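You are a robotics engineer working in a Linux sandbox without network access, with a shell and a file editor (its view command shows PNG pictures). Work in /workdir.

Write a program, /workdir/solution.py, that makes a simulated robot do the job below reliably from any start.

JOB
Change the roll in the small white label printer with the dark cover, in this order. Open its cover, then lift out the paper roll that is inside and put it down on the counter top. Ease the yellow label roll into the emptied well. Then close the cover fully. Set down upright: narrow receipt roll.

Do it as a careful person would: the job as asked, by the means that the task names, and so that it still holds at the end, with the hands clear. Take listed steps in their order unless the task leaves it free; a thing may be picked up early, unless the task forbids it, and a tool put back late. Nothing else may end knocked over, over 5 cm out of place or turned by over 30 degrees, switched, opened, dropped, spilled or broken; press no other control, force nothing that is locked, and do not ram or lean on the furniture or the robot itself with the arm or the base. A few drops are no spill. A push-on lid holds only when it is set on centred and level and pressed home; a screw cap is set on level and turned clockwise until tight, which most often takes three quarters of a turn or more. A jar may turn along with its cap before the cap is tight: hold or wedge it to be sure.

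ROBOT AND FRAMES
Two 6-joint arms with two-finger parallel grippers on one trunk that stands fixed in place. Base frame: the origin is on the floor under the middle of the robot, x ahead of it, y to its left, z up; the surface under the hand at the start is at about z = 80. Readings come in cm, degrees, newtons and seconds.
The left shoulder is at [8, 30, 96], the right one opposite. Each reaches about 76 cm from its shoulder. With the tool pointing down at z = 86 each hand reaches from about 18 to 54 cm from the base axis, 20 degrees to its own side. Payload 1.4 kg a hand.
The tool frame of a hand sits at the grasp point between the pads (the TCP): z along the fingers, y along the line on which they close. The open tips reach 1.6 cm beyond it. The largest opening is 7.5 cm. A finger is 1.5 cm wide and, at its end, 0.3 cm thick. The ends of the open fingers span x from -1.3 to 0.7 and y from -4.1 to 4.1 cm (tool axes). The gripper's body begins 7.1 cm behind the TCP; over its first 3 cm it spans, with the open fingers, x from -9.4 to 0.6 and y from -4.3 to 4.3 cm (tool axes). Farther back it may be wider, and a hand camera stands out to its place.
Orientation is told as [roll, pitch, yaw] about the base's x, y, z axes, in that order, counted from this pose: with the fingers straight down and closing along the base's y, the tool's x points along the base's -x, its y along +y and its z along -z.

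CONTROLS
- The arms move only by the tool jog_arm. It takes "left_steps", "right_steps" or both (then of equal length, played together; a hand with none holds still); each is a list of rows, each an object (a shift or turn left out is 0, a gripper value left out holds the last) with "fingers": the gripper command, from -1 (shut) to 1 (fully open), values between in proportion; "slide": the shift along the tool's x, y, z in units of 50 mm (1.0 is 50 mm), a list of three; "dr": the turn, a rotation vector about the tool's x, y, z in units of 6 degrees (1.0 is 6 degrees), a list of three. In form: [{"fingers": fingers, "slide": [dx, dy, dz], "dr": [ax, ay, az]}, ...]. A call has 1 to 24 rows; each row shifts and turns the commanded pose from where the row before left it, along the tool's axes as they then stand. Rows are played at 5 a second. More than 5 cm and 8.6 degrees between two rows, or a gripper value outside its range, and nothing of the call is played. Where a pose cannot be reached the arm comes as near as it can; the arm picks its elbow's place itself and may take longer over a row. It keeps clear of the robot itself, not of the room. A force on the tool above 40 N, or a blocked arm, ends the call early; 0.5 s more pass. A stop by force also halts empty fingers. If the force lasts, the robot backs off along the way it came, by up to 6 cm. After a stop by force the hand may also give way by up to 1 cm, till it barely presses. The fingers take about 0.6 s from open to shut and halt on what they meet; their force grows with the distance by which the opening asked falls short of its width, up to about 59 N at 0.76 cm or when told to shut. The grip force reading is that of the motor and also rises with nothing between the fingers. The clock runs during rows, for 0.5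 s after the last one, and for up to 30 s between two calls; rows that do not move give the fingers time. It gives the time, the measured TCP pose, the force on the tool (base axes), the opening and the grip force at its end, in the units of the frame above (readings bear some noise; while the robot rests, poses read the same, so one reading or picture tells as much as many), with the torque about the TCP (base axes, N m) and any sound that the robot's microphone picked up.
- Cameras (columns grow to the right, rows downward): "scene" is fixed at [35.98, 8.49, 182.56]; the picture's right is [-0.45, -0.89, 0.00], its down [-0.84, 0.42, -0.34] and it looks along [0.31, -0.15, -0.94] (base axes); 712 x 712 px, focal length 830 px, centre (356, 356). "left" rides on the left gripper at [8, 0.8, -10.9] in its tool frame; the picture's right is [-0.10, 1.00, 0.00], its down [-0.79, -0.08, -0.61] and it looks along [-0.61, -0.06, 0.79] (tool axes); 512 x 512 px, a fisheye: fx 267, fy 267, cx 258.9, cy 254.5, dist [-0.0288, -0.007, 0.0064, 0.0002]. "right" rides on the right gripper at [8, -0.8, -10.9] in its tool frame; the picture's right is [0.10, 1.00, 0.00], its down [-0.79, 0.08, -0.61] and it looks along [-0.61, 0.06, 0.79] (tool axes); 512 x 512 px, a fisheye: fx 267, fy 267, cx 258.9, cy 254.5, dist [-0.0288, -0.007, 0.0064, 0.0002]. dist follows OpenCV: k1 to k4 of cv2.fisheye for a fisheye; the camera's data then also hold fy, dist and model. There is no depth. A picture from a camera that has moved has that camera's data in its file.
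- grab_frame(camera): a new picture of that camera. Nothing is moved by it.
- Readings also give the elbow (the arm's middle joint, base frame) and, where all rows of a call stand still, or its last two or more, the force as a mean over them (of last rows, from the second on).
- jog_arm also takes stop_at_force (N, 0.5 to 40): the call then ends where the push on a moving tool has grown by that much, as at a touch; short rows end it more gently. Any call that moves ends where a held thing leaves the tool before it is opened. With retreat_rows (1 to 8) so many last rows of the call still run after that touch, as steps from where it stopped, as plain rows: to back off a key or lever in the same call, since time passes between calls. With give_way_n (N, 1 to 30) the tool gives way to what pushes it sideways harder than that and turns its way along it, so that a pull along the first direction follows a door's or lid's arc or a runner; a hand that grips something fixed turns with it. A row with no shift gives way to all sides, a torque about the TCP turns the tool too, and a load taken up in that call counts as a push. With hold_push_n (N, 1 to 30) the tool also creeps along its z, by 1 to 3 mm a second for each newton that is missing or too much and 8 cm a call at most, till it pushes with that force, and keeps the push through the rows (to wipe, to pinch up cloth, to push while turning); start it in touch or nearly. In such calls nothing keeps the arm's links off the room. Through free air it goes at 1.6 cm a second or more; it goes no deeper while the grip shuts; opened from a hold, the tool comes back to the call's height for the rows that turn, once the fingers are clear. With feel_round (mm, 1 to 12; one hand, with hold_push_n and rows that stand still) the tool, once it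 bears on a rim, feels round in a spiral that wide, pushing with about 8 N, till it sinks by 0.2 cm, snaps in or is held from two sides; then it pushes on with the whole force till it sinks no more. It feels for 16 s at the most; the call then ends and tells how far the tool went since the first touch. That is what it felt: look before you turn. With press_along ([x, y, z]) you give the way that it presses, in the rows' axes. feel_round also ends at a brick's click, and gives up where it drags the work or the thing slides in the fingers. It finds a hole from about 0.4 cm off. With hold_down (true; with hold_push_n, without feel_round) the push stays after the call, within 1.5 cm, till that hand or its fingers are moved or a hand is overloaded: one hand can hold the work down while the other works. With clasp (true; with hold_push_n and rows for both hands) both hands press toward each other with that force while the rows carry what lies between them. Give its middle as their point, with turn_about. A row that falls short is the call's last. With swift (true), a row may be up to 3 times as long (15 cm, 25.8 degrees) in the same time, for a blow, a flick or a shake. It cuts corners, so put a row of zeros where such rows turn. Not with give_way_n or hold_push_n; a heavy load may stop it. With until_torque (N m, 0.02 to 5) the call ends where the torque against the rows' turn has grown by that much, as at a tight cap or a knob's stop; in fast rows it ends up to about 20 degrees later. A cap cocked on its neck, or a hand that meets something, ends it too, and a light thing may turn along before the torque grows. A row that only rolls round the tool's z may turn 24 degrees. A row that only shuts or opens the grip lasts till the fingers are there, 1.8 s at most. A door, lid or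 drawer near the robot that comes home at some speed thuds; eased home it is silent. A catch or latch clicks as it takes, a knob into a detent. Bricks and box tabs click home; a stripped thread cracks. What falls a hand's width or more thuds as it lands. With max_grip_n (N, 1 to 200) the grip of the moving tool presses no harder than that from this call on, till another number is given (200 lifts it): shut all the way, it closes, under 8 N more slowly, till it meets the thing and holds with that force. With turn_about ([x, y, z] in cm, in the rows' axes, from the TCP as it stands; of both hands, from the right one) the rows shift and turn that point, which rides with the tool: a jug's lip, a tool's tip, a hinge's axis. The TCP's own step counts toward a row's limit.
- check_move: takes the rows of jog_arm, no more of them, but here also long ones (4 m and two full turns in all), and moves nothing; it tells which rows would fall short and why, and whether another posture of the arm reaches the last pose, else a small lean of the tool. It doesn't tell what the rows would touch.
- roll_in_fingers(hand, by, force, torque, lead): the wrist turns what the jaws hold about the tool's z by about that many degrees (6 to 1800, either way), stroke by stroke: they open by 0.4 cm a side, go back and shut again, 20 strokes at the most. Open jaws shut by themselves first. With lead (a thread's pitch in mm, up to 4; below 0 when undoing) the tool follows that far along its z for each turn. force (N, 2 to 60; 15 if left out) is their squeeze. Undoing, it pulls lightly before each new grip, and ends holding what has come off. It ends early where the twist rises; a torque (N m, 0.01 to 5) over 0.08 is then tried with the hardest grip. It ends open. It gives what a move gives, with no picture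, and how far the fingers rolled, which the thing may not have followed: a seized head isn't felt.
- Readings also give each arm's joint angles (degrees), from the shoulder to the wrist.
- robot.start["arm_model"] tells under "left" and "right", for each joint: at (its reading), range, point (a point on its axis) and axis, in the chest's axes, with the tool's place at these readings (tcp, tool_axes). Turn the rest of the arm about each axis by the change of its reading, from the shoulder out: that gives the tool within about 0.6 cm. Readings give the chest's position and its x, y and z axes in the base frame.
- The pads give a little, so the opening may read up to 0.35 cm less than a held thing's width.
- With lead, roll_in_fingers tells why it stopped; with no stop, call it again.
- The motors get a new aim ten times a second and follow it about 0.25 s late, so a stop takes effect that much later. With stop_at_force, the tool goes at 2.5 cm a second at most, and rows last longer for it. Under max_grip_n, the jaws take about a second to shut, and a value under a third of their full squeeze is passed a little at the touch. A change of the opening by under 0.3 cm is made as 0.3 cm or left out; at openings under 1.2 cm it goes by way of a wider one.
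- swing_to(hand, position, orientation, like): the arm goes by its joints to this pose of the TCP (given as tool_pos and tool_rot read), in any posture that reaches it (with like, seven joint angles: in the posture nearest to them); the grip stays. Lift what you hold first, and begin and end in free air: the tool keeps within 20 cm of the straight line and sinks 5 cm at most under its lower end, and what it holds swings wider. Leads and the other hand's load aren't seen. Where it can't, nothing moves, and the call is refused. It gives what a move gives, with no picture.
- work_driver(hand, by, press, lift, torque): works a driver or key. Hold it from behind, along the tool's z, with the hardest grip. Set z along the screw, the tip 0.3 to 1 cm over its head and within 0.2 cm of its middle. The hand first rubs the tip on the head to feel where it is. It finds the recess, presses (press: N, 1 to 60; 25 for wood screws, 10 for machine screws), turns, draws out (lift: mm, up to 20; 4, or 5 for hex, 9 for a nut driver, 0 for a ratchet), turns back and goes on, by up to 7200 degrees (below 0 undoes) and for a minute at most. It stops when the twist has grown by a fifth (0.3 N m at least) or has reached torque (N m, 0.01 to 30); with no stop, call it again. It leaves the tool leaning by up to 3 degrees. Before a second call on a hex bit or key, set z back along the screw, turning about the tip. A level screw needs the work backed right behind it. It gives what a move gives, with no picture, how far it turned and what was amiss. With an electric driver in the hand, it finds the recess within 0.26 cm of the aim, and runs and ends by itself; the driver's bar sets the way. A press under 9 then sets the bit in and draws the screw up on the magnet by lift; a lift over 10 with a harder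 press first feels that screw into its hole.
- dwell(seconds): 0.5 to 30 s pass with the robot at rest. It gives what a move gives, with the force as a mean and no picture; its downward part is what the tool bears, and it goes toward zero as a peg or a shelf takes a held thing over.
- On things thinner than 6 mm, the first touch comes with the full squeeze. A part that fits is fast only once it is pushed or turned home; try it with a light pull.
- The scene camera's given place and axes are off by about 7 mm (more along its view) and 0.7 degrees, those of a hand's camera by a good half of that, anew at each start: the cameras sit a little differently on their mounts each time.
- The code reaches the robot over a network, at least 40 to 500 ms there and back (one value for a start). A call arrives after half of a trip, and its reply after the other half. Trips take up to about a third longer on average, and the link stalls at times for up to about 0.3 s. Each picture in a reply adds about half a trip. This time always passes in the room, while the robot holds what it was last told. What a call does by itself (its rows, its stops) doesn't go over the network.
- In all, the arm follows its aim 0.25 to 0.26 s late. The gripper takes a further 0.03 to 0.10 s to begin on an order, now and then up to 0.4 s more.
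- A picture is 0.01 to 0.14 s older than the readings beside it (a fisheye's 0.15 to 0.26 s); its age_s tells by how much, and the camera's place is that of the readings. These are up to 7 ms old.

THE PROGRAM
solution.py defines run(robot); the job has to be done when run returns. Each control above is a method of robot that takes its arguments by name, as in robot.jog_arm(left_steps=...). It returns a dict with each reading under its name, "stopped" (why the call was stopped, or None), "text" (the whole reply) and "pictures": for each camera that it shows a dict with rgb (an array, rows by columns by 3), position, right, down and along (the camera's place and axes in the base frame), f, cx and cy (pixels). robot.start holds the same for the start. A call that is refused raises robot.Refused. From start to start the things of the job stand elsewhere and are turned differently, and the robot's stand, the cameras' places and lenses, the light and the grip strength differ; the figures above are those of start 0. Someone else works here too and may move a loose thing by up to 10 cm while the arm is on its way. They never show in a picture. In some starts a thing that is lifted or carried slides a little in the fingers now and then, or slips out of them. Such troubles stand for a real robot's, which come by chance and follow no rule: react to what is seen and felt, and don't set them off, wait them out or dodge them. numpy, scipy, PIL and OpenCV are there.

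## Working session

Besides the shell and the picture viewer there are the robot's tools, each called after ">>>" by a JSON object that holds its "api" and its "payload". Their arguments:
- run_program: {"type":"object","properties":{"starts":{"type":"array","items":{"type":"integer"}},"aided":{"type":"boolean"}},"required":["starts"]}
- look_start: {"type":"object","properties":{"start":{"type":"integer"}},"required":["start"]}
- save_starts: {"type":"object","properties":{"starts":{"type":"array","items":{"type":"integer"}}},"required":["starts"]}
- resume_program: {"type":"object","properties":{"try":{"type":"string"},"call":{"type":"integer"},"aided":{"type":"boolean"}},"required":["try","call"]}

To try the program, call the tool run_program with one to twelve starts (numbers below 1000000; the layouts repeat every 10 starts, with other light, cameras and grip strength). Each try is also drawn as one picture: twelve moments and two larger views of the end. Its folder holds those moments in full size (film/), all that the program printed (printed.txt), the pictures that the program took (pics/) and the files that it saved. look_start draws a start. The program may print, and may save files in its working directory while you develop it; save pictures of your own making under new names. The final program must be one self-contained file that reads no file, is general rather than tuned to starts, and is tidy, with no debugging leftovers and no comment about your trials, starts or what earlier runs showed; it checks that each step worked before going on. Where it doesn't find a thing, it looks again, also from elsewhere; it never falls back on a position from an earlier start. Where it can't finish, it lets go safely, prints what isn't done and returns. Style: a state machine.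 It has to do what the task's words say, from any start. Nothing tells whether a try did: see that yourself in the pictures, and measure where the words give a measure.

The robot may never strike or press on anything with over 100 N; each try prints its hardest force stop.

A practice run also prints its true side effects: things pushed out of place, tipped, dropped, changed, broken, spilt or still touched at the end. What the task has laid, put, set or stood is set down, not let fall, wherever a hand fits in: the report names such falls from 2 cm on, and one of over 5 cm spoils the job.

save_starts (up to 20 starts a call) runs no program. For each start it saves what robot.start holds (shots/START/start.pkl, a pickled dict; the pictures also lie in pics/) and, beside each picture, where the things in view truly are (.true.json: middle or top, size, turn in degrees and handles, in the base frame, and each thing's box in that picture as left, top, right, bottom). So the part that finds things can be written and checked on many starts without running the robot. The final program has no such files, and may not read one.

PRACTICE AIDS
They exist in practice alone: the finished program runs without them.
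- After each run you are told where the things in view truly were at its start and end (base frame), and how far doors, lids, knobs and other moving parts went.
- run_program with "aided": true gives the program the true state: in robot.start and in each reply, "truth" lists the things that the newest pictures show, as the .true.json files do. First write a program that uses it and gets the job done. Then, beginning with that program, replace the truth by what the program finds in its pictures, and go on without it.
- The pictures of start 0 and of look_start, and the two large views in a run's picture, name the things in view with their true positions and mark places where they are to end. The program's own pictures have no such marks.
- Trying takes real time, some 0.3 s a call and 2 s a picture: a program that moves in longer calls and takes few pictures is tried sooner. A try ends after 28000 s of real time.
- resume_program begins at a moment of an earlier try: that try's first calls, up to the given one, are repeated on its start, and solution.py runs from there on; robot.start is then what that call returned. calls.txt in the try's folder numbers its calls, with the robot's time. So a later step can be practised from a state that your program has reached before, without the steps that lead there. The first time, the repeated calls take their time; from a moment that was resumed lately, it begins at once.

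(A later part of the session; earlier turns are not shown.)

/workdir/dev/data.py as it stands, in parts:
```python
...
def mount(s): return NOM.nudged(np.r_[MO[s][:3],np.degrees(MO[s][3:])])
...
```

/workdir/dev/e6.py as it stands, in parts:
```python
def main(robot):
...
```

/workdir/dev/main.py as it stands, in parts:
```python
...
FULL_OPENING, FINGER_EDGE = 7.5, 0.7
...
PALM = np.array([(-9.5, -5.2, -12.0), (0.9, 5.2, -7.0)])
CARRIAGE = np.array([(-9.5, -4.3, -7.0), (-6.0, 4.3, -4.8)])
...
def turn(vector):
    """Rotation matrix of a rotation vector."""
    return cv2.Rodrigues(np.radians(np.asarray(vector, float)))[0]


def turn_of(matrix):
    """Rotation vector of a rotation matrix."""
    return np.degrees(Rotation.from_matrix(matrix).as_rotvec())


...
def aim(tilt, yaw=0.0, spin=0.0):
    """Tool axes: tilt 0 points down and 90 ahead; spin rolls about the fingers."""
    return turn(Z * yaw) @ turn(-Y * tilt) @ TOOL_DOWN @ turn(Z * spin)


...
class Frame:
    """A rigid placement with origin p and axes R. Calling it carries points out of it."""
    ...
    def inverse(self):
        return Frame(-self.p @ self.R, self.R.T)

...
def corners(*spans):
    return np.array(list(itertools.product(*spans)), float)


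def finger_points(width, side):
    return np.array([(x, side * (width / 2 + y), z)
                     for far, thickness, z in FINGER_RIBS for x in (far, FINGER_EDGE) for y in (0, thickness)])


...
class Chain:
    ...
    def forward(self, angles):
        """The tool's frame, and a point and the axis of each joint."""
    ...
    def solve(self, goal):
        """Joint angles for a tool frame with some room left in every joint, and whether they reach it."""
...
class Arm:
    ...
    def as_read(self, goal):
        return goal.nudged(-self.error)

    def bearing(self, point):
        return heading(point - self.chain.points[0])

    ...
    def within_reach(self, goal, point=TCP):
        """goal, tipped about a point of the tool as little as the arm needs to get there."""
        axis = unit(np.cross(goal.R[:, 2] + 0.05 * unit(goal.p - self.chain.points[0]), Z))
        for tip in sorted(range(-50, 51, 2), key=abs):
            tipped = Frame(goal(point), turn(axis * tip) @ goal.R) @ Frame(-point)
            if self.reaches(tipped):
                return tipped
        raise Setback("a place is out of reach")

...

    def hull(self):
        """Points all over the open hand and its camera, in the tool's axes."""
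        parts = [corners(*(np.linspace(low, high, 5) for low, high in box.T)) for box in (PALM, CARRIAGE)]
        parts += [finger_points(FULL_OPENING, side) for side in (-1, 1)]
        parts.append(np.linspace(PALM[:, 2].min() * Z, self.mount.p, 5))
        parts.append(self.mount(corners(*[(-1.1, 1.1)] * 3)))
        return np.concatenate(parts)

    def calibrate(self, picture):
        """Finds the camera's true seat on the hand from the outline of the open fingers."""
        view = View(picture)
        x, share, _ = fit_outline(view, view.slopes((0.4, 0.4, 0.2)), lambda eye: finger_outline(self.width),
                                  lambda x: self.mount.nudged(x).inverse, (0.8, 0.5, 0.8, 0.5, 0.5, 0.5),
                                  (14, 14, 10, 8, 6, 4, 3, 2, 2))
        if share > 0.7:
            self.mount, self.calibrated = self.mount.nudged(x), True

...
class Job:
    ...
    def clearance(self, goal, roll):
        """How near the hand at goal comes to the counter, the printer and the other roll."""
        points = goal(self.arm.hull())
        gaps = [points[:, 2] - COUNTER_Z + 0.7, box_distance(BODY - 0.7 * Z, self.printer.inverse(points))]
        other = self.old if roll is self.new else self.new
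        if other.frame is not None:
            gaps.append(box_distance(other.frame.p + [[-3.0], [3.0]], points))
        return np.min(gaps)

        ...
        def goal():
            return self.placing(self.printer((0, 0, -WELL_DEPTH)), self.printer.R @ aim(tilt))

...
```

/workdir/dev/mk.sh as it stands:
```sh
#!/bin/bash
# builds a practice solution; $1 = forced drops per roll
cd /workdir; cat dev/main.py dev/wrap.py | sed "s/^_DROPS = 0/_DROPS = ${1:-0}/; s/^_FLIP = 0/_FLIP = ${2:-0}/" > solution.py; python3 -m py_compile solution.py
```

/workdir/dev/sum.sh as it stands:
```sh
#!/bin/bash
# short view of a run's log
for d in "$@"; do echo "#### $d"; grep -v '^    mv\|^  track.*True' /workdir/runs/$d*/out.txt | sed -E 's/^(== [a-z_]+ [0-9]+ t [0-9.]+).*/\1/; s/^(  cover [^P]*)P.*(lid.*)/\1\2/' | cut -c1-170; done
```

View /tmp/a.png

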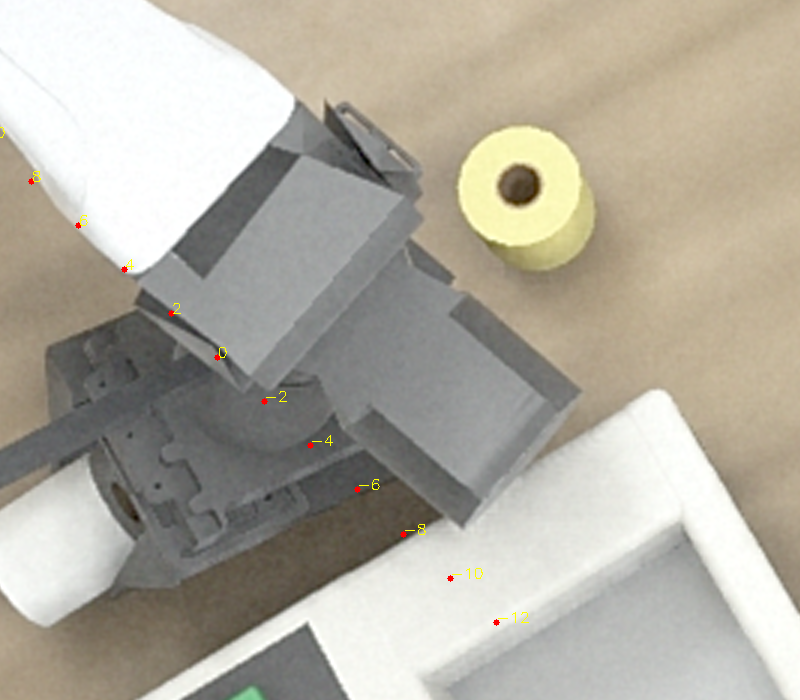

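```bash
cd /workdir && python3 - <<'E'
s=open('dev/main.py').read()
def rep(a,b,n=1):
    global s
    assert s.count(a)>=1,a
    s=s.replace(a,b)
a=s.index('    def hull(self)'); b=s.index('    def calibrate')
s=s[:a]+'''    def hull(self, goal):
        """Points all over the open hand, its camera and the wrist's motor, with the tool at goal."""
        parts = [corners(*(np.linspace(low, high, 5) for low, high in box.T)) for box in (PALM, CARRIAGE)]
        parts += [finger_points(FULL_OPENING, side) for side in (-1, 1)]
        parts.append(np.linspace(PALM[:, 2].min() * Z, self.mount.p, 5))
        parts.append(self.mount(corners(*[(-1.1, 1.1)] * 3)))
        tool, points, axes = self.chain.forward(self.chain.solve(self.as_read(goal))[0])
        parts.append(tool.inverse(points[4] - 2 * axes[4] + corners(*[(-3.5, 0, 3.5)] * 3)))
        return goal(np.concatenate(parts))

'''+s[b:]
rep("points = goal(self.arm.hull())","points = self.arm.hull(goal)")
rep('''"""goal, tipped about a point of the tool as little as the arm needs to get there."""''','''"""goal, tipped (or else turned ahead) about a point of the tool as little as the arm needs to get there."""''')
rep('''        for tip in sorted(range(-50, 51, 2), key=abs):
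            tipped = Frame(goal(point), turn(axis * tip) @ goal.R) @ Frame(-point)
''','''        tips = np.outer(sorted(range(-40, 41, 2), key=abs), axis)
        turns = np.outer(np.linspace(0.1, 1, 10), turn_of(aim(55, self.bearing(goal.p)) @ goal.R.T))
        for swing in (*tips, *turns):
            tipped = Frame(goal(point), turn(swing) @ goal.R) @ Frame(-point)
''')
open('dev/main.py','w').write(s)
E
dev/mk.sh 0 1
```

```text
(no output)
```

>>> {"api": "run_program", "payload": {"starts": [14], "aided": true}}

```text
start 14: the program ran to its end; ended at 210 s after 140 calls; force stops 0; side effects: receipt printer roll tipped; picture: runs/021_start14/film.png
truly, at the start (base frame, cm): label printer lid middle [60.6, -15.6, 92.2], turned to -0.0 degrees (shut 0.0, open 79.0); narrow receipt roll middle [62.0, -15.6, 88.2], turned 90.0 degrees; sales counter top top [54.5, 25.0, 80.0], turned -90.0 degrees; yellow label roll middle [43.0, -9.8, 82.2], turned -70.0 degrees; label printer well top [62.0, -15.6, 86.0], turned -90.0 degrees; bundle of void invoices middle [33.5, 37.0, 80.3], turned -90.0 degrees; label printer print key middle [55.8, -26.4, 91.7], slid to -0.0 (shut 0.0, open 0.4); label printer middle [62.0, -20.0, 85.5], turned -90.0 degrees; label printer power switch middle [67.5, -27.9, 91.5], turned to -7.0 degrees (shut -7.0, open 7.0); uv note checker power switch middle [69.7, 28.0, 94.5], turned to -7.0 degrees (shut -7.0, open 7.0); uv note checker middle [66.8, 35.0, 87.0], turned -90.0 degrees; banknote counter start key middle [59.3, 52.6, 95.7], slid to -0.0 (shut 0.0, open 0.4); fresh ribbon cassette middle [30.5, -59.0, 81.4], turned -90.0 degrees; receipt printer lid middle [66.1, 11.9, 90.2], turned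 to -0.0 degrees (shut 0.0, open 79.0); wad of banknotes middle [32.5, 63.0, 80.5], turned -90.0 degrees; receipt printer print key middle [62.3, 2.1, 89.7], slid to -0.0 (shut 0.0, open 0.4)
truly, at the end (base frame, cm): label printer lid middle [60.6, -15.6, 92.2], turned to -0.0 degrees (shut 0.0, open 79.0); narrow receipt roll middle [40.8, 10.3, 82.2], turned -19.0 degrees; sales counter top top [54.5, 25.0, 80.0], turned -90.0 degrees; yellow label roll middle [62.4, -15.4, 88.2], turned -108.0 degrees; label printer well top [62.0, -15.6, 86.0], turned -90.0 degrees; bundle of void invoices middle [33.5, 37.0, 80.3], turned -90.0 degrees; receipt printer print key middle [62.3, 2.1, 89.7], slid to -0.0 (shut 0.0, open 0.4); receipt printer lid middle [66.1, 11.9, 90.2], turned to -0.0 degrees (shut 0.0, open 79.0); receipt printer middle [67.5, 8.0, 84.5], turned -90.0 degrees; uv note checker power switch middle [69.7, 28.0, 94.5], turned to -7.0 degrees (shut -7.0, open 7.0); uv note checker middle [66.8, 35.0, 87.0], turned -90.0 degrees; banknote counter start key middle [59.3, 52.6, 95.7], slid to -0.0 (shut 0.0, open 0.4); receipt printer power switch middle [72.0, 0.6, 89.5], turned to -7.0 degrees (shut -7.0, open 7.0); wad of banknotes middle [32.5, 63.0, 80.5], turned -90.0 degrees; label printer middle [62.0, -20.0, 85.5], turned -90.0 degrees; label printer print key middle [55.8, -26.4, 91.8], slid to -0.0 (shut 0.0, open 0.4)
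truly, parts that move: label printer lid turns from 0 (shut) to 79 (open) degrees: -0 at the start, -0 to 84.6 on the way, -0 at the end; label printer print key slides from 0 (shut) to 4 (open) mm: -0 at the start, -0 to -0 on the way, -0 at the end; label printer power switch turns from -7 (shut) to 7 (open) degrees: -7 at the start, -7 to -7 on the way, -7 at the end; uv note checker power switch turns from -7 (shut) to 7 (open) degrees: -7 at the start, -7 to -7 on the way, -7 at the end; banknote counter start key slides from 0 (shut) to 4 (open) mm: -0 at the start, -0 to -0 on the way, -0 at the end; receipt printer lid turns from 0 (shut) to 79 (open) degrees: -0 at the start, -0 to -0 on the way, -0 at the end; receipt printer print key slides from 0 (shut) to 4 (open) mm: -0 at the start, -0 to -0 on the way, -0 at the end; dot matrix invoice printer lid turns from 0 (shut) to 79 (open) degrees: -0 at the start, -0 to -0 on the way, -0 at the end
load_roll: the move was cut short (stopped in row 6 (right hand): the held thing left the tool; the commanded pose is now the measured one)
recover: the yellow roll is not in the fingers
The roll is changed and the cover is shut.
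```

```bash
cd /workdir && dev/sum.sh 021 | sed -n '/== stand_roll/,/== draw_cover/p' | cut -c1-140; tail -1 runs/021*/out.txt
```

```text
== stand_roll 40 t 58.9
  spot 42 yellow roll scene True 0.88/53 [-19.7 5.8 -8.7] up true [-19.0 5.8 -8.8] tilt 0
  choose [-17.0 -15.2 -8.5] tilt -28 yaw -89
  seat 45 [1.1 0.0 0.5] 50 -> [1.2 -0.0 0.4] 50 0.93/39 [-16.9 -14.1 -5.0] true [-16.4 -15.2 -6.7] tilt 76
  choose [-17.0 -15.3 -8.6] tilt -28 yaw -89
  spot 51 old roll hand True 0.95/40 [-16.3 -14.9 -8.8] LYING 92 true [-16.4 -14.9 -9.0] tilt 90
== take_roll 51 t 74.4
  spot 53 old roll hand True 1.00/42 [-16.4 -14.9 -8.8] LYING 92 true [-16.4 -14.9 -9.0] tilt 90
  choose [-16.4 -14.9 -8.5] tilt -26 yaw -268
  spot 57 old roll hand True 0.96/44 [-16.4 -14.9 -8.9] LYING 92 true [-16.4 -14.9 -9.0] tilt 90
  spot 59 old roll hand True 0.98/45 [-16.4 -14.9 -8.9] LYING 92 true [-16.4 -14.9 -9.0] tilt 90
== stand_roll 62 t 93.7
  spot 63 yellow roll scene True 0.88/53 [-19.7 5.8 -8.7] up true [-19.0 5.8 -8.8] tilt 0
  choose [-20.0 26.0 -8.3] tilt 54 yaw 50
  seat 66 [0.1 0.0 0.1] 64 -> None 0.46/21 None true [-21.6 25.6 -4.0] tilt 170
  track 66 False 0.00/0 [-0.9 1.3 0.1 0.7 -3.7 2.5]
  choose [-20.0 26.0 -8.3] tilt 54 yaw 50
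  track 75 False 0.00/0 [-0.9 1.3 0.1 0.7 -3.7 2.5]
  spot 75 old roll hand True 0.95/57 [-19.7 25.8 -9.8] up true [-21.2 25.9 -8.8] tilt 180
== take_roll 75 t 110.5
  spot 77 yellow roll hand True 0.77/46 [-18.9 5.9 -8.9] up true [-19.0 5.8 -8.8] tilt 0
  choose [-18.8 6.0 -7.8] tilt 50 yaw 30
  spot 81 yellow roll hand True 0.85/51 [-18.9 5.6 -9.0] up true [-19.0 5.8 -8.8] tilt 0
  spot 83 yellow roll hand True 0.93/56 [-18.8 5.7 -8.8] up true [-19.0 5.8 -8.8] tilt 0
== load_roll 86 t 126.8
  seat 87 [1.0 -0.0 0.5] 50 -> [1.1 -0.0 0.5] 49 0.88/37 [-19.4 5.4 -6.3] true [-19.3 5.5 -6.2] tilt 1
   ! 88 ['stopped in row 6 (right hand): the held thing left the tool; the commanded pose is now the measured one']
PRINT load_roll: the move was cut short (stopped in row 6 (right hand): the held thing left the tool; the commanded pose is now the measured
== recover 88 t 128.7
PRINT recover: the yellow roll is not in the fingers
== recover 88 t 128.7
== survey 90 t 131.3
  cover 84.2 0.64/45 lid 84.3
== take_roll 95 t 136.3
  spot 97 yellow roll hand True 0.83/50 [-19.7 6.7 -8.9] up true [-19.8 6.6 -8.8] tilt 0
  choose [-19.5 6.8 -7.7] tilt 50 yaw 32
  spot 101 yellow roll hand True 0.88/53 [-19.5 6.6 -8.8] up true [-19.8 6.6 -8.8] tilt 0
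  spot 103 yellow roll hand True 0.97/58 [-19.6 6.5 -8.8] up true [-19.8 6.6 -8.8] tilt 0
== load_roll 106 t 151.2
  seat 107 [1.0 -0.0 0.7] 49 -> [1.1 -0.0 0.6] 48 0.83/35 [-20.1 6.2 -6.3] true [-20.0 6.2 -6.2] tilt 1
  seat 109 [1.1 -0.0 0.6] 48 -> [1.1 -0.0 0.6] 50 0.90/38 [-4.8 -0.1 5.9] true [-4.9 0.4 5.9] tilt 2
  seat 111 [1.1 -0.0 0.6] 50 -> [1.1 -0.0 0.5] 48 0.88/37 [-0.2 0.2 3.3] true [-0.1 0.2 3.2] tilt 1
  spot 119 yellow roll hand True 0.93/37 [0.6 0.2 -2.7] up true [0.4 0.2 -2.8] tilt 0
  cover 84.3 0.69/48 lid 84.3
== draw_cover 121 t 174.2
END P[62.0,-20.0,85.5]/0.0 W[40.8,10.3,82.2]/180 Y[62.4,-15.4,88.2]/0 lid -0.0 cpu 10 calls 140
```

```bash
cd /workdir && cat dev/mk.sh && cat dev/wrap.py && cat dev/sum.sh && wc -l dev/main.py && sed -n 1,330p dev/main.py
```

```text
#!/bin/bash
# builds a practice solution; $1 = forced drops per roll
cd /workdir; cat dev/main.py dev/wrap.py | sed "s/^_DROPS = 0/_DROPS = ${1:-0}/; s/^_FLIP = 0/_FLIP = ${2:-0}/" > solution.py; python3 -m py_compile solution.py


# ---- development recorder
import pickle as _pk, time as _time, sys as _sys
_run = run
_OUT = open('out.txt', 'w')
np.set_printoptions(precision=2, suppress=True, linewidth=200, formatter={'float': lambda v: '%.1f' % v})
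def _log(*a): _OUT.write(' '.join(map(str, a)) + '\n'); _OUT.flush()
_print = print
def print(*a):
    if not str(a[0]).startswith('  '): _print(*a)
    _log('PRINT', *a)
_DROPS = 0
_st = {}
def _inject(s, k):
    j = _J[0]
    if 'rng' not in _st: _st['rng'] = np.random.default_rng(int(s.start['pictures']['scene']['rgb'].sum()) + int(_time.time()))
    if j.held is None: _st['left'] = None
    elif _st.get(j.held.name, 0) < _DROPS:
        if _st.get('left') is None: _st['left'] = int(_st['rng'].integers(*((7, 26) if j.held is j.old else (6, 22))))
        rows = k['right_steps']
        if _st['left'] < len(rows):
            i = _st['left']; rows = [dict(r) for r in rows[:i + 2]]; rows[i]['fingers'] = 0.6
            _st[j.held.name] = _st.get(j.held.name, 0) + 1; _st['left'] = None
            r = dict(s.r.jog_arm(right_steps=rows)); p0 = j.arm.reply
            j.arm.reply = r; _log('DROP', j.held.name, j.printer.inverse(j.arm.tool.p)); c = j.arm.reading
            r = dict(s.r.jog_arm(right_steps=[{'fingers': -0.2}] + [{'slide': [0, 0, 0]}] * 2)); r['stopped'] = 'injected drop'
            return r
        _st['left'] -= len(rows)
    return s.r.jog_arm(**k)
class _Rec:
    def __init__(s, robot): s.r = robot; s.start = robot.start; s.Refused = robot.Refused; s.calls = []; s.truth = {}; s.note(robot.start)
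    def note(s, r):
        for t in r.get('truth', []): s.truth[t['name']] = t
    def __getattr__(s, n):
        def f(**k):
            r = _inject(s, k) if n == 'jog_arm' else getattr(s.r, n)(**k); s.note(r)
            s.calls.append((n, k, {a: ([t for t in b if 'roll' in t['name'] or t['name'].startswith('label printer')] if a == 'truth' else b) for a, b in r.items()}))
            if n == 'jog_arm':
                ex = [l for l in r['text'].split('\n') if not l.startswith(('left', 'right_', 'right joints', 'chest', 'clock'))]
                if ex: _log('   !', len(s.calls), ex)
            return r
        return f
def _tr(j):
    T = j.robot.truth; o = []
    for n, k in (('label printer', 'P'), ('narrow receipt roll', 'W'), ('yellow label roll', 'Y')):
        if n in T: o.append('%s%s/%s' % (k, T[n]['centre'], T[n]['yaw'] + 90 if k == 'P' else T[n].get('tilt')))
    if 'label printer lid' in T: o.append('lid %s' % T['label printer lid']['now'])
    return ' '.join(o).replace(', ', ',')
_J = []
def _hook(cls, name, after):
    f = getattr(cls, name)
    def g(s, *a, **k):
        r = f(s, *a, **k); after(s, r, a, k); return r
    setattr(cls, name, g)
def _before(name):
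    f = getattr(Job, name)
    def g(s, *a): _log('==', name, len(s.robot.calls), 't', s.arm.reply['clock'] if s.arm else 0, _tr(s)); return f(s, *a)
    setattr(Job, name, g)
for _n in ('survey pry_cover swing_cover take_roll stand_roll load_roll draw_cover latch_cover check recover give_up').split():
    if hasattr(Job, _n): _before(_n)
_fit = fit_outline; _last = []
def fit_outline(*a, **k):
    r = _fit(*a, **k); _last.append(r); return r
def _best():
    b = max(_last, key=lambda f: f[1]) if _last else (0, 0, 0); _last.clear(); return '%.2f/%d' % b[1:]
_hook(Job, 'track', lambda s, r, a, k: _log('  track', len(s.robot.calls), r, _best(), s.arm.error))
_hook(Job, 'measure_cover', lambda s, r, a, k: _log('  cover', round(r, 1), _best(), _tr(s)))
_hook(Job, 'spot_roll', lambda s, r, a, k: _log('  spot', len(s.robot.calls), a[0].name, 'scene' if a[1].dist is None else 'hand', r, _best(), *((s.printer.inverse(a[0].frame.p), 'up' if a[0].upright else 'LYING %d' % heading(a[0].frame.R[:, 2])) if r else ()), _rel(s, a[0])))
def _rel(j, roll):
    T = j.robot.truth; n = 'narrow receipt roll' if roll is j.old else 'yellow label roll'
    if n not in T or 'label printer' not in T: return ''
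    P = Frame(np.array(T['label printer']['centre']) + [0, 0, 5.5], turn(Z * (T['label printer']['yaw'] + 90))) @ Frame((0, 4.45, 0))
    return 'true %s tilt %s' % (P.inverse(T[n]['centre']), T[n].get('tilt'))
def _pl(s, r, a, k):
    j = _J[0]
    if j.printer is not None:
        _log('    mv', len(j.robot.calls), 'tcp', j.printer.inverse(s.tool.p), 'tilt %.0f' % tilt_of(s.tool), 'miss', s.goal.p - s.tool.p, 'dev', s.reading.p - s.command.p, 'lag', s.lag[:3], 'w', s.width, 'F', np.round(s.reply[s.hand + '_wrist_force']).astype(int), _rel(j, j.held) if j.held else '')
_hook(Arm, 'play', _pl)
_rf = refit_held_roll
def refit_held_roll(view, roll, mount, seat):
    r = _rf(view, roll, mount, seat); j = _J[0]; d = lambda f: '%s %.0f' % (f.p, np.degrees(np.arctan2(f.R[0, 2], f.R[2, 2])) % 180)
    _log('  seat', len(j.robot.calls), d(seat), '->', r and d(r), _best(), r and j.printer.inverse(j.arm.tool(r.p)), _rel(j, roll)); return r
_FLIP = 0
def _flip(j, r, a, k):
    if _FLIP and not _st.get('flipped'): _st['flipped'] = 1; j.seat = j.seat @ Frame(R=turn(X * 180))
_hook(Job, 'grip', _flip)
_hook(Job, 'choose', lambda s, r, a, k: _log('  choose', s.printer.inverse(r.p), 'tilt %.0f yaw %.0f' % (np.degrees(np.arctan2(-r.R[2, 0], -r.R[2, 2])), heading(r.R[:, 1]) - 90)))
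_hook(Job, '__init__', lambda s, r, a, k: _J.append(s))
def run(robot):
    rec = _Rec(robot); t = _time.process_time()
    try: _run(rec)
    finally:
        _log('END', _tr(_J[0]), 'cpu %.0f' % (_time.process_time() - t), 'calls', len(rec.calls))
        _pk.dump((robot.start, rec.calls), open('rec.pkl', 'wb'))
#!/bin/bash
# short view of a run's log
for d in "$@"; do echo "#### $d"; grep -v '^    mv\|^  track.*True' /workdir/runs/$d*/out.txt | sed -E 's/^(== [a-z_]+ [0-9]+ t [0-9.]+).*/\1/; s/^(  cover [^P]*)P.*(lid.*)/\1\2/' | cut -c1-170; done
1286 dev/main.py
"""Changes the roll in the small white label printer with the dark cover.

One hand pries the cover open, stands the old roll on the counter, eases the yellow roll into the well,
draws the cover down and presses it home. Things are found by fitting their outlines to the pictures.
The printer also serves as the landmark that tells where the hand truly is.

Lengths are in cm, angles in degrees, forces in N.
"""
import collections
import itertools

import cv2
import numpy as np
from scipy.spatial.transform import Rotation

X, Y, Z = np.eye(3)
COUNTER_Z = 80.0

# The printer's shape. Origin: the middle of the well, level with the top; x to the back, y to the left.
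HEIGHT, WELL_DEPTH, WELL_HALF = 11.0, 5.0, 4.4
BODY = np.array([(-9.0, -15.42, -HEIGHT), (9.0, 6.58, 0.0)])
PANEL = np.array([(-8.16, -14.6, 0.05), (8.03, -6.95, 0.05)])
DISPLAY = np.array([(-3.24, -13.75, 0.18), (-1.5, -7.92, 0.18)])
SLOT = np.array([(-9.0, -4.44, -7.61), (-9.0, 4.57, -7.1)])
BAND = np.array([(-9.0, -14.8, -9.95), (-9.0, 5.9, -8.5)])
KEY = np.array([(-7.25, -12.55, 0.0), (-5.15, -9.15, 1.0)])
SWITCH = np.array([(3.7, -13.45, 0.0), (7.3, -11.25, 0.9)])
PLATE = np.array([(-5.46, -5.44, 0.29), (5.56, 5.44, 1.19)])
RISER = np.array([(-5.5, -3.47, 1.2), (-4.3, 3.47, 2.7)])
TAB = np.array([(-7.68, -3.47, 2.7), (-4.3, 3.47, 3.49)])
HINGE = np.array([5.6, 0.0, 0.7])
WALLS = [np.array([(-9.0, BODY[0, 1], -HEIGHT), (-4.8, BODY[1, 1], 0.0)]),
         np.array([BODY[0], (9.0, -4.7, 0.0)]), np.array([(-9.0, 4.7, -HEIGHT), BODY[1]]),
         np.array([(4.7, BODY[0, 1], -HEIGHT), BODY[1]])]
COVER_AJAR, COVER_OPEN, COVER_STOP = 1.5, 83.0, 88.0

ROLL_RADIUS, ROLL_LENGTH = 2.2, 4.5
SEARCH_AREA = np.array([(-45.0, -45.0, -HEIGHT), (8.0, 45.0, 5.0)])  # in the printer's frame

# The gripper, in the tool's axes. A rib is a finger's (far edge in x, thickness in y) at a given z.
TOOL_DOWN = np.diag([-1.0, 1.0, -1.0])
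FULL_OPENING, FINGER_EDGE = 7.5, 0.7
FINGER_RIBS = ((-1.4, 0.3, 1.65), (-2.9, 0.8, -1.0), (-5.3, 2.3, -4.8), (-6.0, 2.6, -7.0))
PALM = np.array([(-9.5, -5.2, -12.0), (0.9, 5.2, -7.0)])
CARRIAGE = np.array([(-9.5, -4.3, -7.0), (-6.0, 4.3, -4.8)])
TCP = np.zeros(3)
TIP = np.array([0.0, 0.0, 1.55])
TIP_CORNER = np.array([FINGER_EDGE, 0.0, 1.55])
JOINT_STIFFNESS = np.array([80.0, 80.0, 80.0, 10.0, 10.0, 10.0])  # N m per radian
JOINT_SLACK = np.array([0.15, 0.55, 0.35, 0.65, 0.25, 0.2])  # by how much friction makes each joint trail
ROLL_GRIP = 20.0

GREY = (0.3, 0.4, 0.3)


class Setback(Exception):
    """A step did not work out."""


# ---------------------------------------------------------------- geometry

def unit(v):
    return v / (np.linalg.norm(v, axis=-1, keepdims=True) + 1e-12)


def turn(vector):
    """Rotation matrix of a rotation vector."""
    return cv2.Rodrigues(np.radians(np.asarray(vector, float)))[0]


def turn_of(matrix):
    """Rotation vector of a rotation matrix."""
    return np.degrees(Rotation.from_matrix(matrix).as_rotvec())


def turn_onto(axis):
    """A rotation matrix that takes Z to axis."""
    return turn(unit(np.cross(Z, axis) + 1e-9 * Y) * np.degrees(np.arccos(np.clip(axis[2], -1, 1))))


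def aim(tilt, yaw=0.0, spin=0.0):
    """Tool axes: tilt 0 points down and 90 ahead; spin rolls about the fingers."""
    return turn(Z * yaw) @ turn(-Y * tilt) @ TOOL_DOWN @ turn(Z * spin)


def tilt_of(frame):
    return np.degrees(np.arccos(-frame.R[2, 2]))


def heading(vector):
    return np.degrees(np.arctan2(vector[1], vector[0]))


class Frame:
    """A rigid placement with origin p and axes R. Calling it carries points out of it."""

    def __init__(self, p=(0, 0, 0), R=np.eye(3)):
        self.p, self.R = np.array(p, float), R

    def __call__(self, points):
        return np.asarray(points, float) @ self.R.T + self.p

    def __matmul__(self, other):
        return Frame(self(other.p), self.R @ other.R)

    def __add__(self, shift):
        return Frame(self.p + shift, self.R)

    @property
    def inverse(self):
        return Frame(-self.p @ self.R, self.R.T)

    def nudged(self, x):
        """Shifted by x[:3] and turned about its origin by x[3:], both in the outer axes."""
        return Frame(self.p + x[:3], turn(x[3:]) @ self.R)

    def nudge_to(self, other):
        return np.r_[other.p - self.p, turn_of(other.R @ self.R.T)]

    def edges(self, edges):
        """Carries edge samples (point, tangent, way to the brighter side) out of this frame."""
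        out = edges @ self.R.T
        out[:, 0] += self.p
        return out


def behind(box, eye, points, margin=0.0):
    """Which points a box, grown by margin, hides from eye."""
    way = points - eye + 1e-9
    a, b = (box[0] - margin - eye) / way, (box[1] + margin - eye) / way
    enter, leave = np.minimum(a, b).max(1), np.maximum(a, b).min(1)
    return (enter < leave) & (leave > 0) & (enter < 1)


def box_distance(box, points):
    """Distance of points from a box, negative inside it."""
    beyond = np.maximum(box[0] - points, points - box[1])
    return np.linalg.norm(np.maximum(beyond, 0), axis=-1) + np.minimum(beyond.max(-1), 0)


def corners(*spans):
    return np.array(list(itertools.product(*spans)), float)


def finger_points(width, side):
    return np.array([(x, side * (width / 2 + y), z)
                     for far, thickness, z in FINGER_RIBS for x in (far, FINGER_EDGE) for y in (0, thickness)])


def cover_frame(angle):
    return Frame(HINGE, turn(Y * angle)) @ Frame(-HINGE)


# ---------------------------------------------------------------- outlines
# An outline is an array of edge samples: a point, the tangent there and the way to the brighter side.

def line(a, b, brighter, count):
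    a, b = np.array(a, float), np.array(b, float)
    share = (np.arange(count)[:, None] + 0.5) / count
    return np.stack(np.broadcast_arrays(a + share * (b - a), unit(b - a), np.array(brighter, float)), 1)


def arc(radius, z, start, end, outward, upward, count):
    angles = start + (np.arange(count) + 0.5) / count * (end - start)
    radial = np.c_[np.cos(angles), np.sin(angles), np.zeros(count)]
    return np.stack([radius * radial + z * Z, np.cross(Z, radial), outward * radial + upward * Z], 1)


def rectangle(box, outward, counts):
    """Outline of a flat box; outward is 1 where its surroundings are brighter, else -1."""
    low, high = box
    i, j = np.flatnonzero(high != low)
    out = []
    for along, across, count in ((i, j, counts[0]), (j, i, counts[1])):
        step, side = np.eye(3)[along] * (high - low), outward * np.eye(3)[across]
        if count:
            out += [line(low, low + step, -side, count), line(high - step, high, side, count)]
    return np.concatenate(out)


def silhouette(box, radius, eye, outward, spacing=1.0):
    """Outline of a box with rounded edges, as seen from eye."""
    inner = box + [[radius], [-radius]]
    facing = np.array([eye < box[0], eye > box[1]])
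    out = [np.zeros((0, 3, 3))]
    for along, a, b in itertools.product(range(3), (0, 1), (0, 1)):
        i, j = (along + 1) % 3, (along + 2) % 3
        if facing[a, i] != facing[b, j]:
            ends = inner.copy()
            ends[:, i], ends[:, j] = inner[a, i], inner[b, j]
            normal = unit(np.cross(np.eye(3)[along], ends[0] - eye))
            normal *= np.sign(normal[i] * (a - 0.5) + normal[j] * (b - 0.5))
            count = int(np.ceil((box[1, along] - box[0, along]) / spacing))
            out.append(line(*(ends + radius * normal), outward * normal, count))
    return np.concatenate(out)


def unhidden(edges, eye, boxes, frame=Frame(), margin=0.15):
    """The edge samples that none of the boxes hides; frame leads into the boxes' axes."""
    hidden = [behind(box, frame(eye), frame(edges[:, 0]), margin) for box in boxes]
    return edges[~np.any(hidden, axis=0)]


def body_outline(eye, cover):
    upper = silhouette(BODY + [(0.14, 0.14, 0), (-0.14, -0.14, 0)], 0.17, eye, -1)
    lower = silhouette(BODY, 0.17, eye, -1)
    out = [upper[(upper[:, 0, 2] > -4.8) & (upper[:, 0, 0] < 8)],
           lower[(np.abs(lower[:, 0, 2] + 6.8) < 1.6) & (lower[:, 0, 0] < 8)]]
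    if eye[2] > 1:
        out += [rectangle(PANEL, 1, (16, 10)), rectangle(DISPLAY, -1, (3, 8))]
    if eye[0] < -10:
        out += [rectangle(BAND, 1, (18, 0)), rectangle(SLOT, 1, (10, 1))]
        if eye[2] > 1 and cover > 20:
            out.append(line((-5.04, -4, 0), (-5.04, 4, 0), -X, 9))
    edges = unhidden(np.concatenate(out), eye, (KEY, SWITCH))
    return unhidden(edges, eye, (PLATE, RISER, TAB), cover_frame(cover).inverse)


def cover_outline(eye, cover):
    """In the cover's own axes. The tab is darker than the room but lighter than the plate.

    The plate's lower front edge is left out, as the rim of the well looks the same when the cover is ajar."""
    plate = unhidden(silhouette(PLATE, 0.15, eye, 1, 0.9), eye, (RISER, TAB))
    if cover < 20:
        plate = plate[plate[:, 0, 0] > PLATE[0, 0] + 0.2]
    tab = unhidden(silhouette(TAB, 0.15, eye, 1, 0.5), eye, (RISER, PLATE))
    beyond = eye + 3 * (tab[:, 0] - eye)
    before_plate = behind(PLATE, eye, beyond, 0.15) | behind(RISER, eye, beyond, 0.15)
    tab[before_plate, 2] *= -1
    tab = tab[~before_plate | (tab[:, 0, 2] > TAB[1, 2] - 0.3)]
    return unhidden(np.concatenate([plate, tab]), eye, (BODY,), cover_frame(cover), -0.05)


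def printer_outline(eye, cover):
    frame = cover_frame(cover)
    return np.concatenate([body_outline(eye, cover), frame.edges(cover_outline(frame.inverse(eye), cover))])


def roll_outline(eye, core):
    """About the roll's middle, with z along its core."""
    facing = np.arctan2(eye[1], eye[0])
    half = np.arccos(min(1.0, ROLL_RADIUS / max(np.hypot(eye[0], eye[1]), 1e-6)))
    out = []
    for side in (-1, 1):
        z = side * ROLL_LENGTH / 2
        if side * eye[2] > ROLL_LENGTH / 2:
            out.append(arc(ROLL_RADIUS, z, facing + half, facing + 2 * np.pi - half, -1, 0, 16))
            if side * (eye[2] - z) > 0.2 * np.linalg.norm(eye):
                out.append(arc(core, z, 0, 2 * np.pi, 1, 0, 14))
        elif half > 0.3:
            out.append(arc(ROLL_RADIUS, z, facing - half, facing + half, 0, -side, 12))
        if half > 0.3:
            radial = turn(Z * np.degrees(facing + side * half)) @ X
            out.append(line(ROLL_RADIUS * radial - z * Z, ROLL_RADIUS * radial + z * Z, -radial, 9))
    return np.concatenate(out)


def finger_outline(width):
    out = []
    for side in (-1, 1):
        def at(x, y, z):
            return np.array([x, side * (width / 2 + y), z])
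        out += [line(at(0.7, 0.325, 1.3), at(0.7, 0.73, -1.0), side * Y, 10),
                line(at(0.7, 1.03, -1.8), at(0.79, 2.18, -4.8), side * Y, 14),
                line(at(-1.26, 0.09, 1.2), at(-2.8, 0.09, -1.0), -side * Y, 8),
                line(at(-2.8, 0.09, -1.0), at(-3.91, 0.09, -2.8), -side * Y, 8),
                line(at(0.7, 0.13, 1.55), at(0.7, 0.17, 1.55), (0.6, 0, 0.8), 3)]
    return np.concatenate(out)


# ---------------------------------------------------------------- pictures

def sample(image, pixels, method=cv2.INTER_LINEAR):
    """Values of an image at an array of pixels; zero outside it."""
    shape = pixels.shape[:-1]
    grid = pixels.reshape(-1, shape[-1], 2).astype("f4")
    return cv2.remap(image, grid, None, method).reshape(shape + image.shape[2:])


class View:
    """A picture with its lens and the place of its camera (axes: right, down, along)."""

    def __init__(self, picture):
        self.rgb = picture["rgb"].astype("f4")
        u, _, vt = np.linalg.svd(np.array([picture[k] for k in ("right", "down", "along")], float).T)
        self.frame = Frame(picture["position"], u @ vt)
        self.focal = np.array([picture["f"], picture.get("fy", picture["f"])], float)
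        self.centre = np.array([picture["cx"], picture["cy"]], float)
        self.dist = picture["dist"] if picture.get("model") == "fisheye" else None
        self.free = np.pad(np.ones(np.array(self.rgb.shape[:2]) - 4, np.uint8), 2)
        if self.dist is not None:
            rows, columns = np.indices(self.free.shape)
            self.free[np.hypot(columns - self.centre[0], rows - self.centre[1]) > 1.04 * self.focal[0]] = 0

    def _spread(self, angle):
        return 1 + sum(k * angle ** (2 * i + 2) for i, k in enumerate(self.dist))

    def project(self, points):
        """Pixels of points given in the camera's axes."""
        if self.dist is None:
            return points[..., :2] / np.maximum(points[..., 2:], 0.1) * self.focal + self.centre
        radius = np.hypot(points[..., 0], points[..., 1]) + 1e-9
        angle = np.minimum(np.arctan2(radius, points[..., 2]), 1.6)
        return points[..., :2] * (angle * self._spread(angle) / radius)[..., None] * self.focal + self.centre

    def on_level(self, pixel, z):
        """Where the ray of a pixel comes down to the height z, or None."""
        flat = (np.asarray(pixel, float) - self.centre) / self.focal
        ray = np.r_[flat, 1.0]
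        if self.dist is not None:
            angle = bent = np.linalg.norm(flat)
            for _ in range(8):
                angle = bent / self._spread(angle)
            ray = np.r_[unit(flat) * np.sin(angle), np.cos(angle)]
        ray = self.frame.R @ ray
        return self.frame.p + ray * (z - self.frame.p[2]) / ray[2] if ray[2] < -0.05 else None

    def shows(self, points):
        """Which points (camera's axes) lie in the free part of the picture."""
        return sample(self.free, self.project(points), cv2.INTER_NEAREST) > 0

    def hide(self, points):
        """Takes the hull of some points (camera's axes) out of the free part."""
        hull = cv2.convexHull(self.project(points).astype("i4"))
        cv2.fillConvexPoly(self.free, hull, 0)
        cv2.polylines(self.free, [hull], True, 0, 7)

    def slopes(self, mix, blur=1.0):
        """Gradient picture of a mix of the colour channels."""
        grey = cv2.GaussianBlur(self.rgb @ np.array(mix, "f4"), (0, 0), blur)
```

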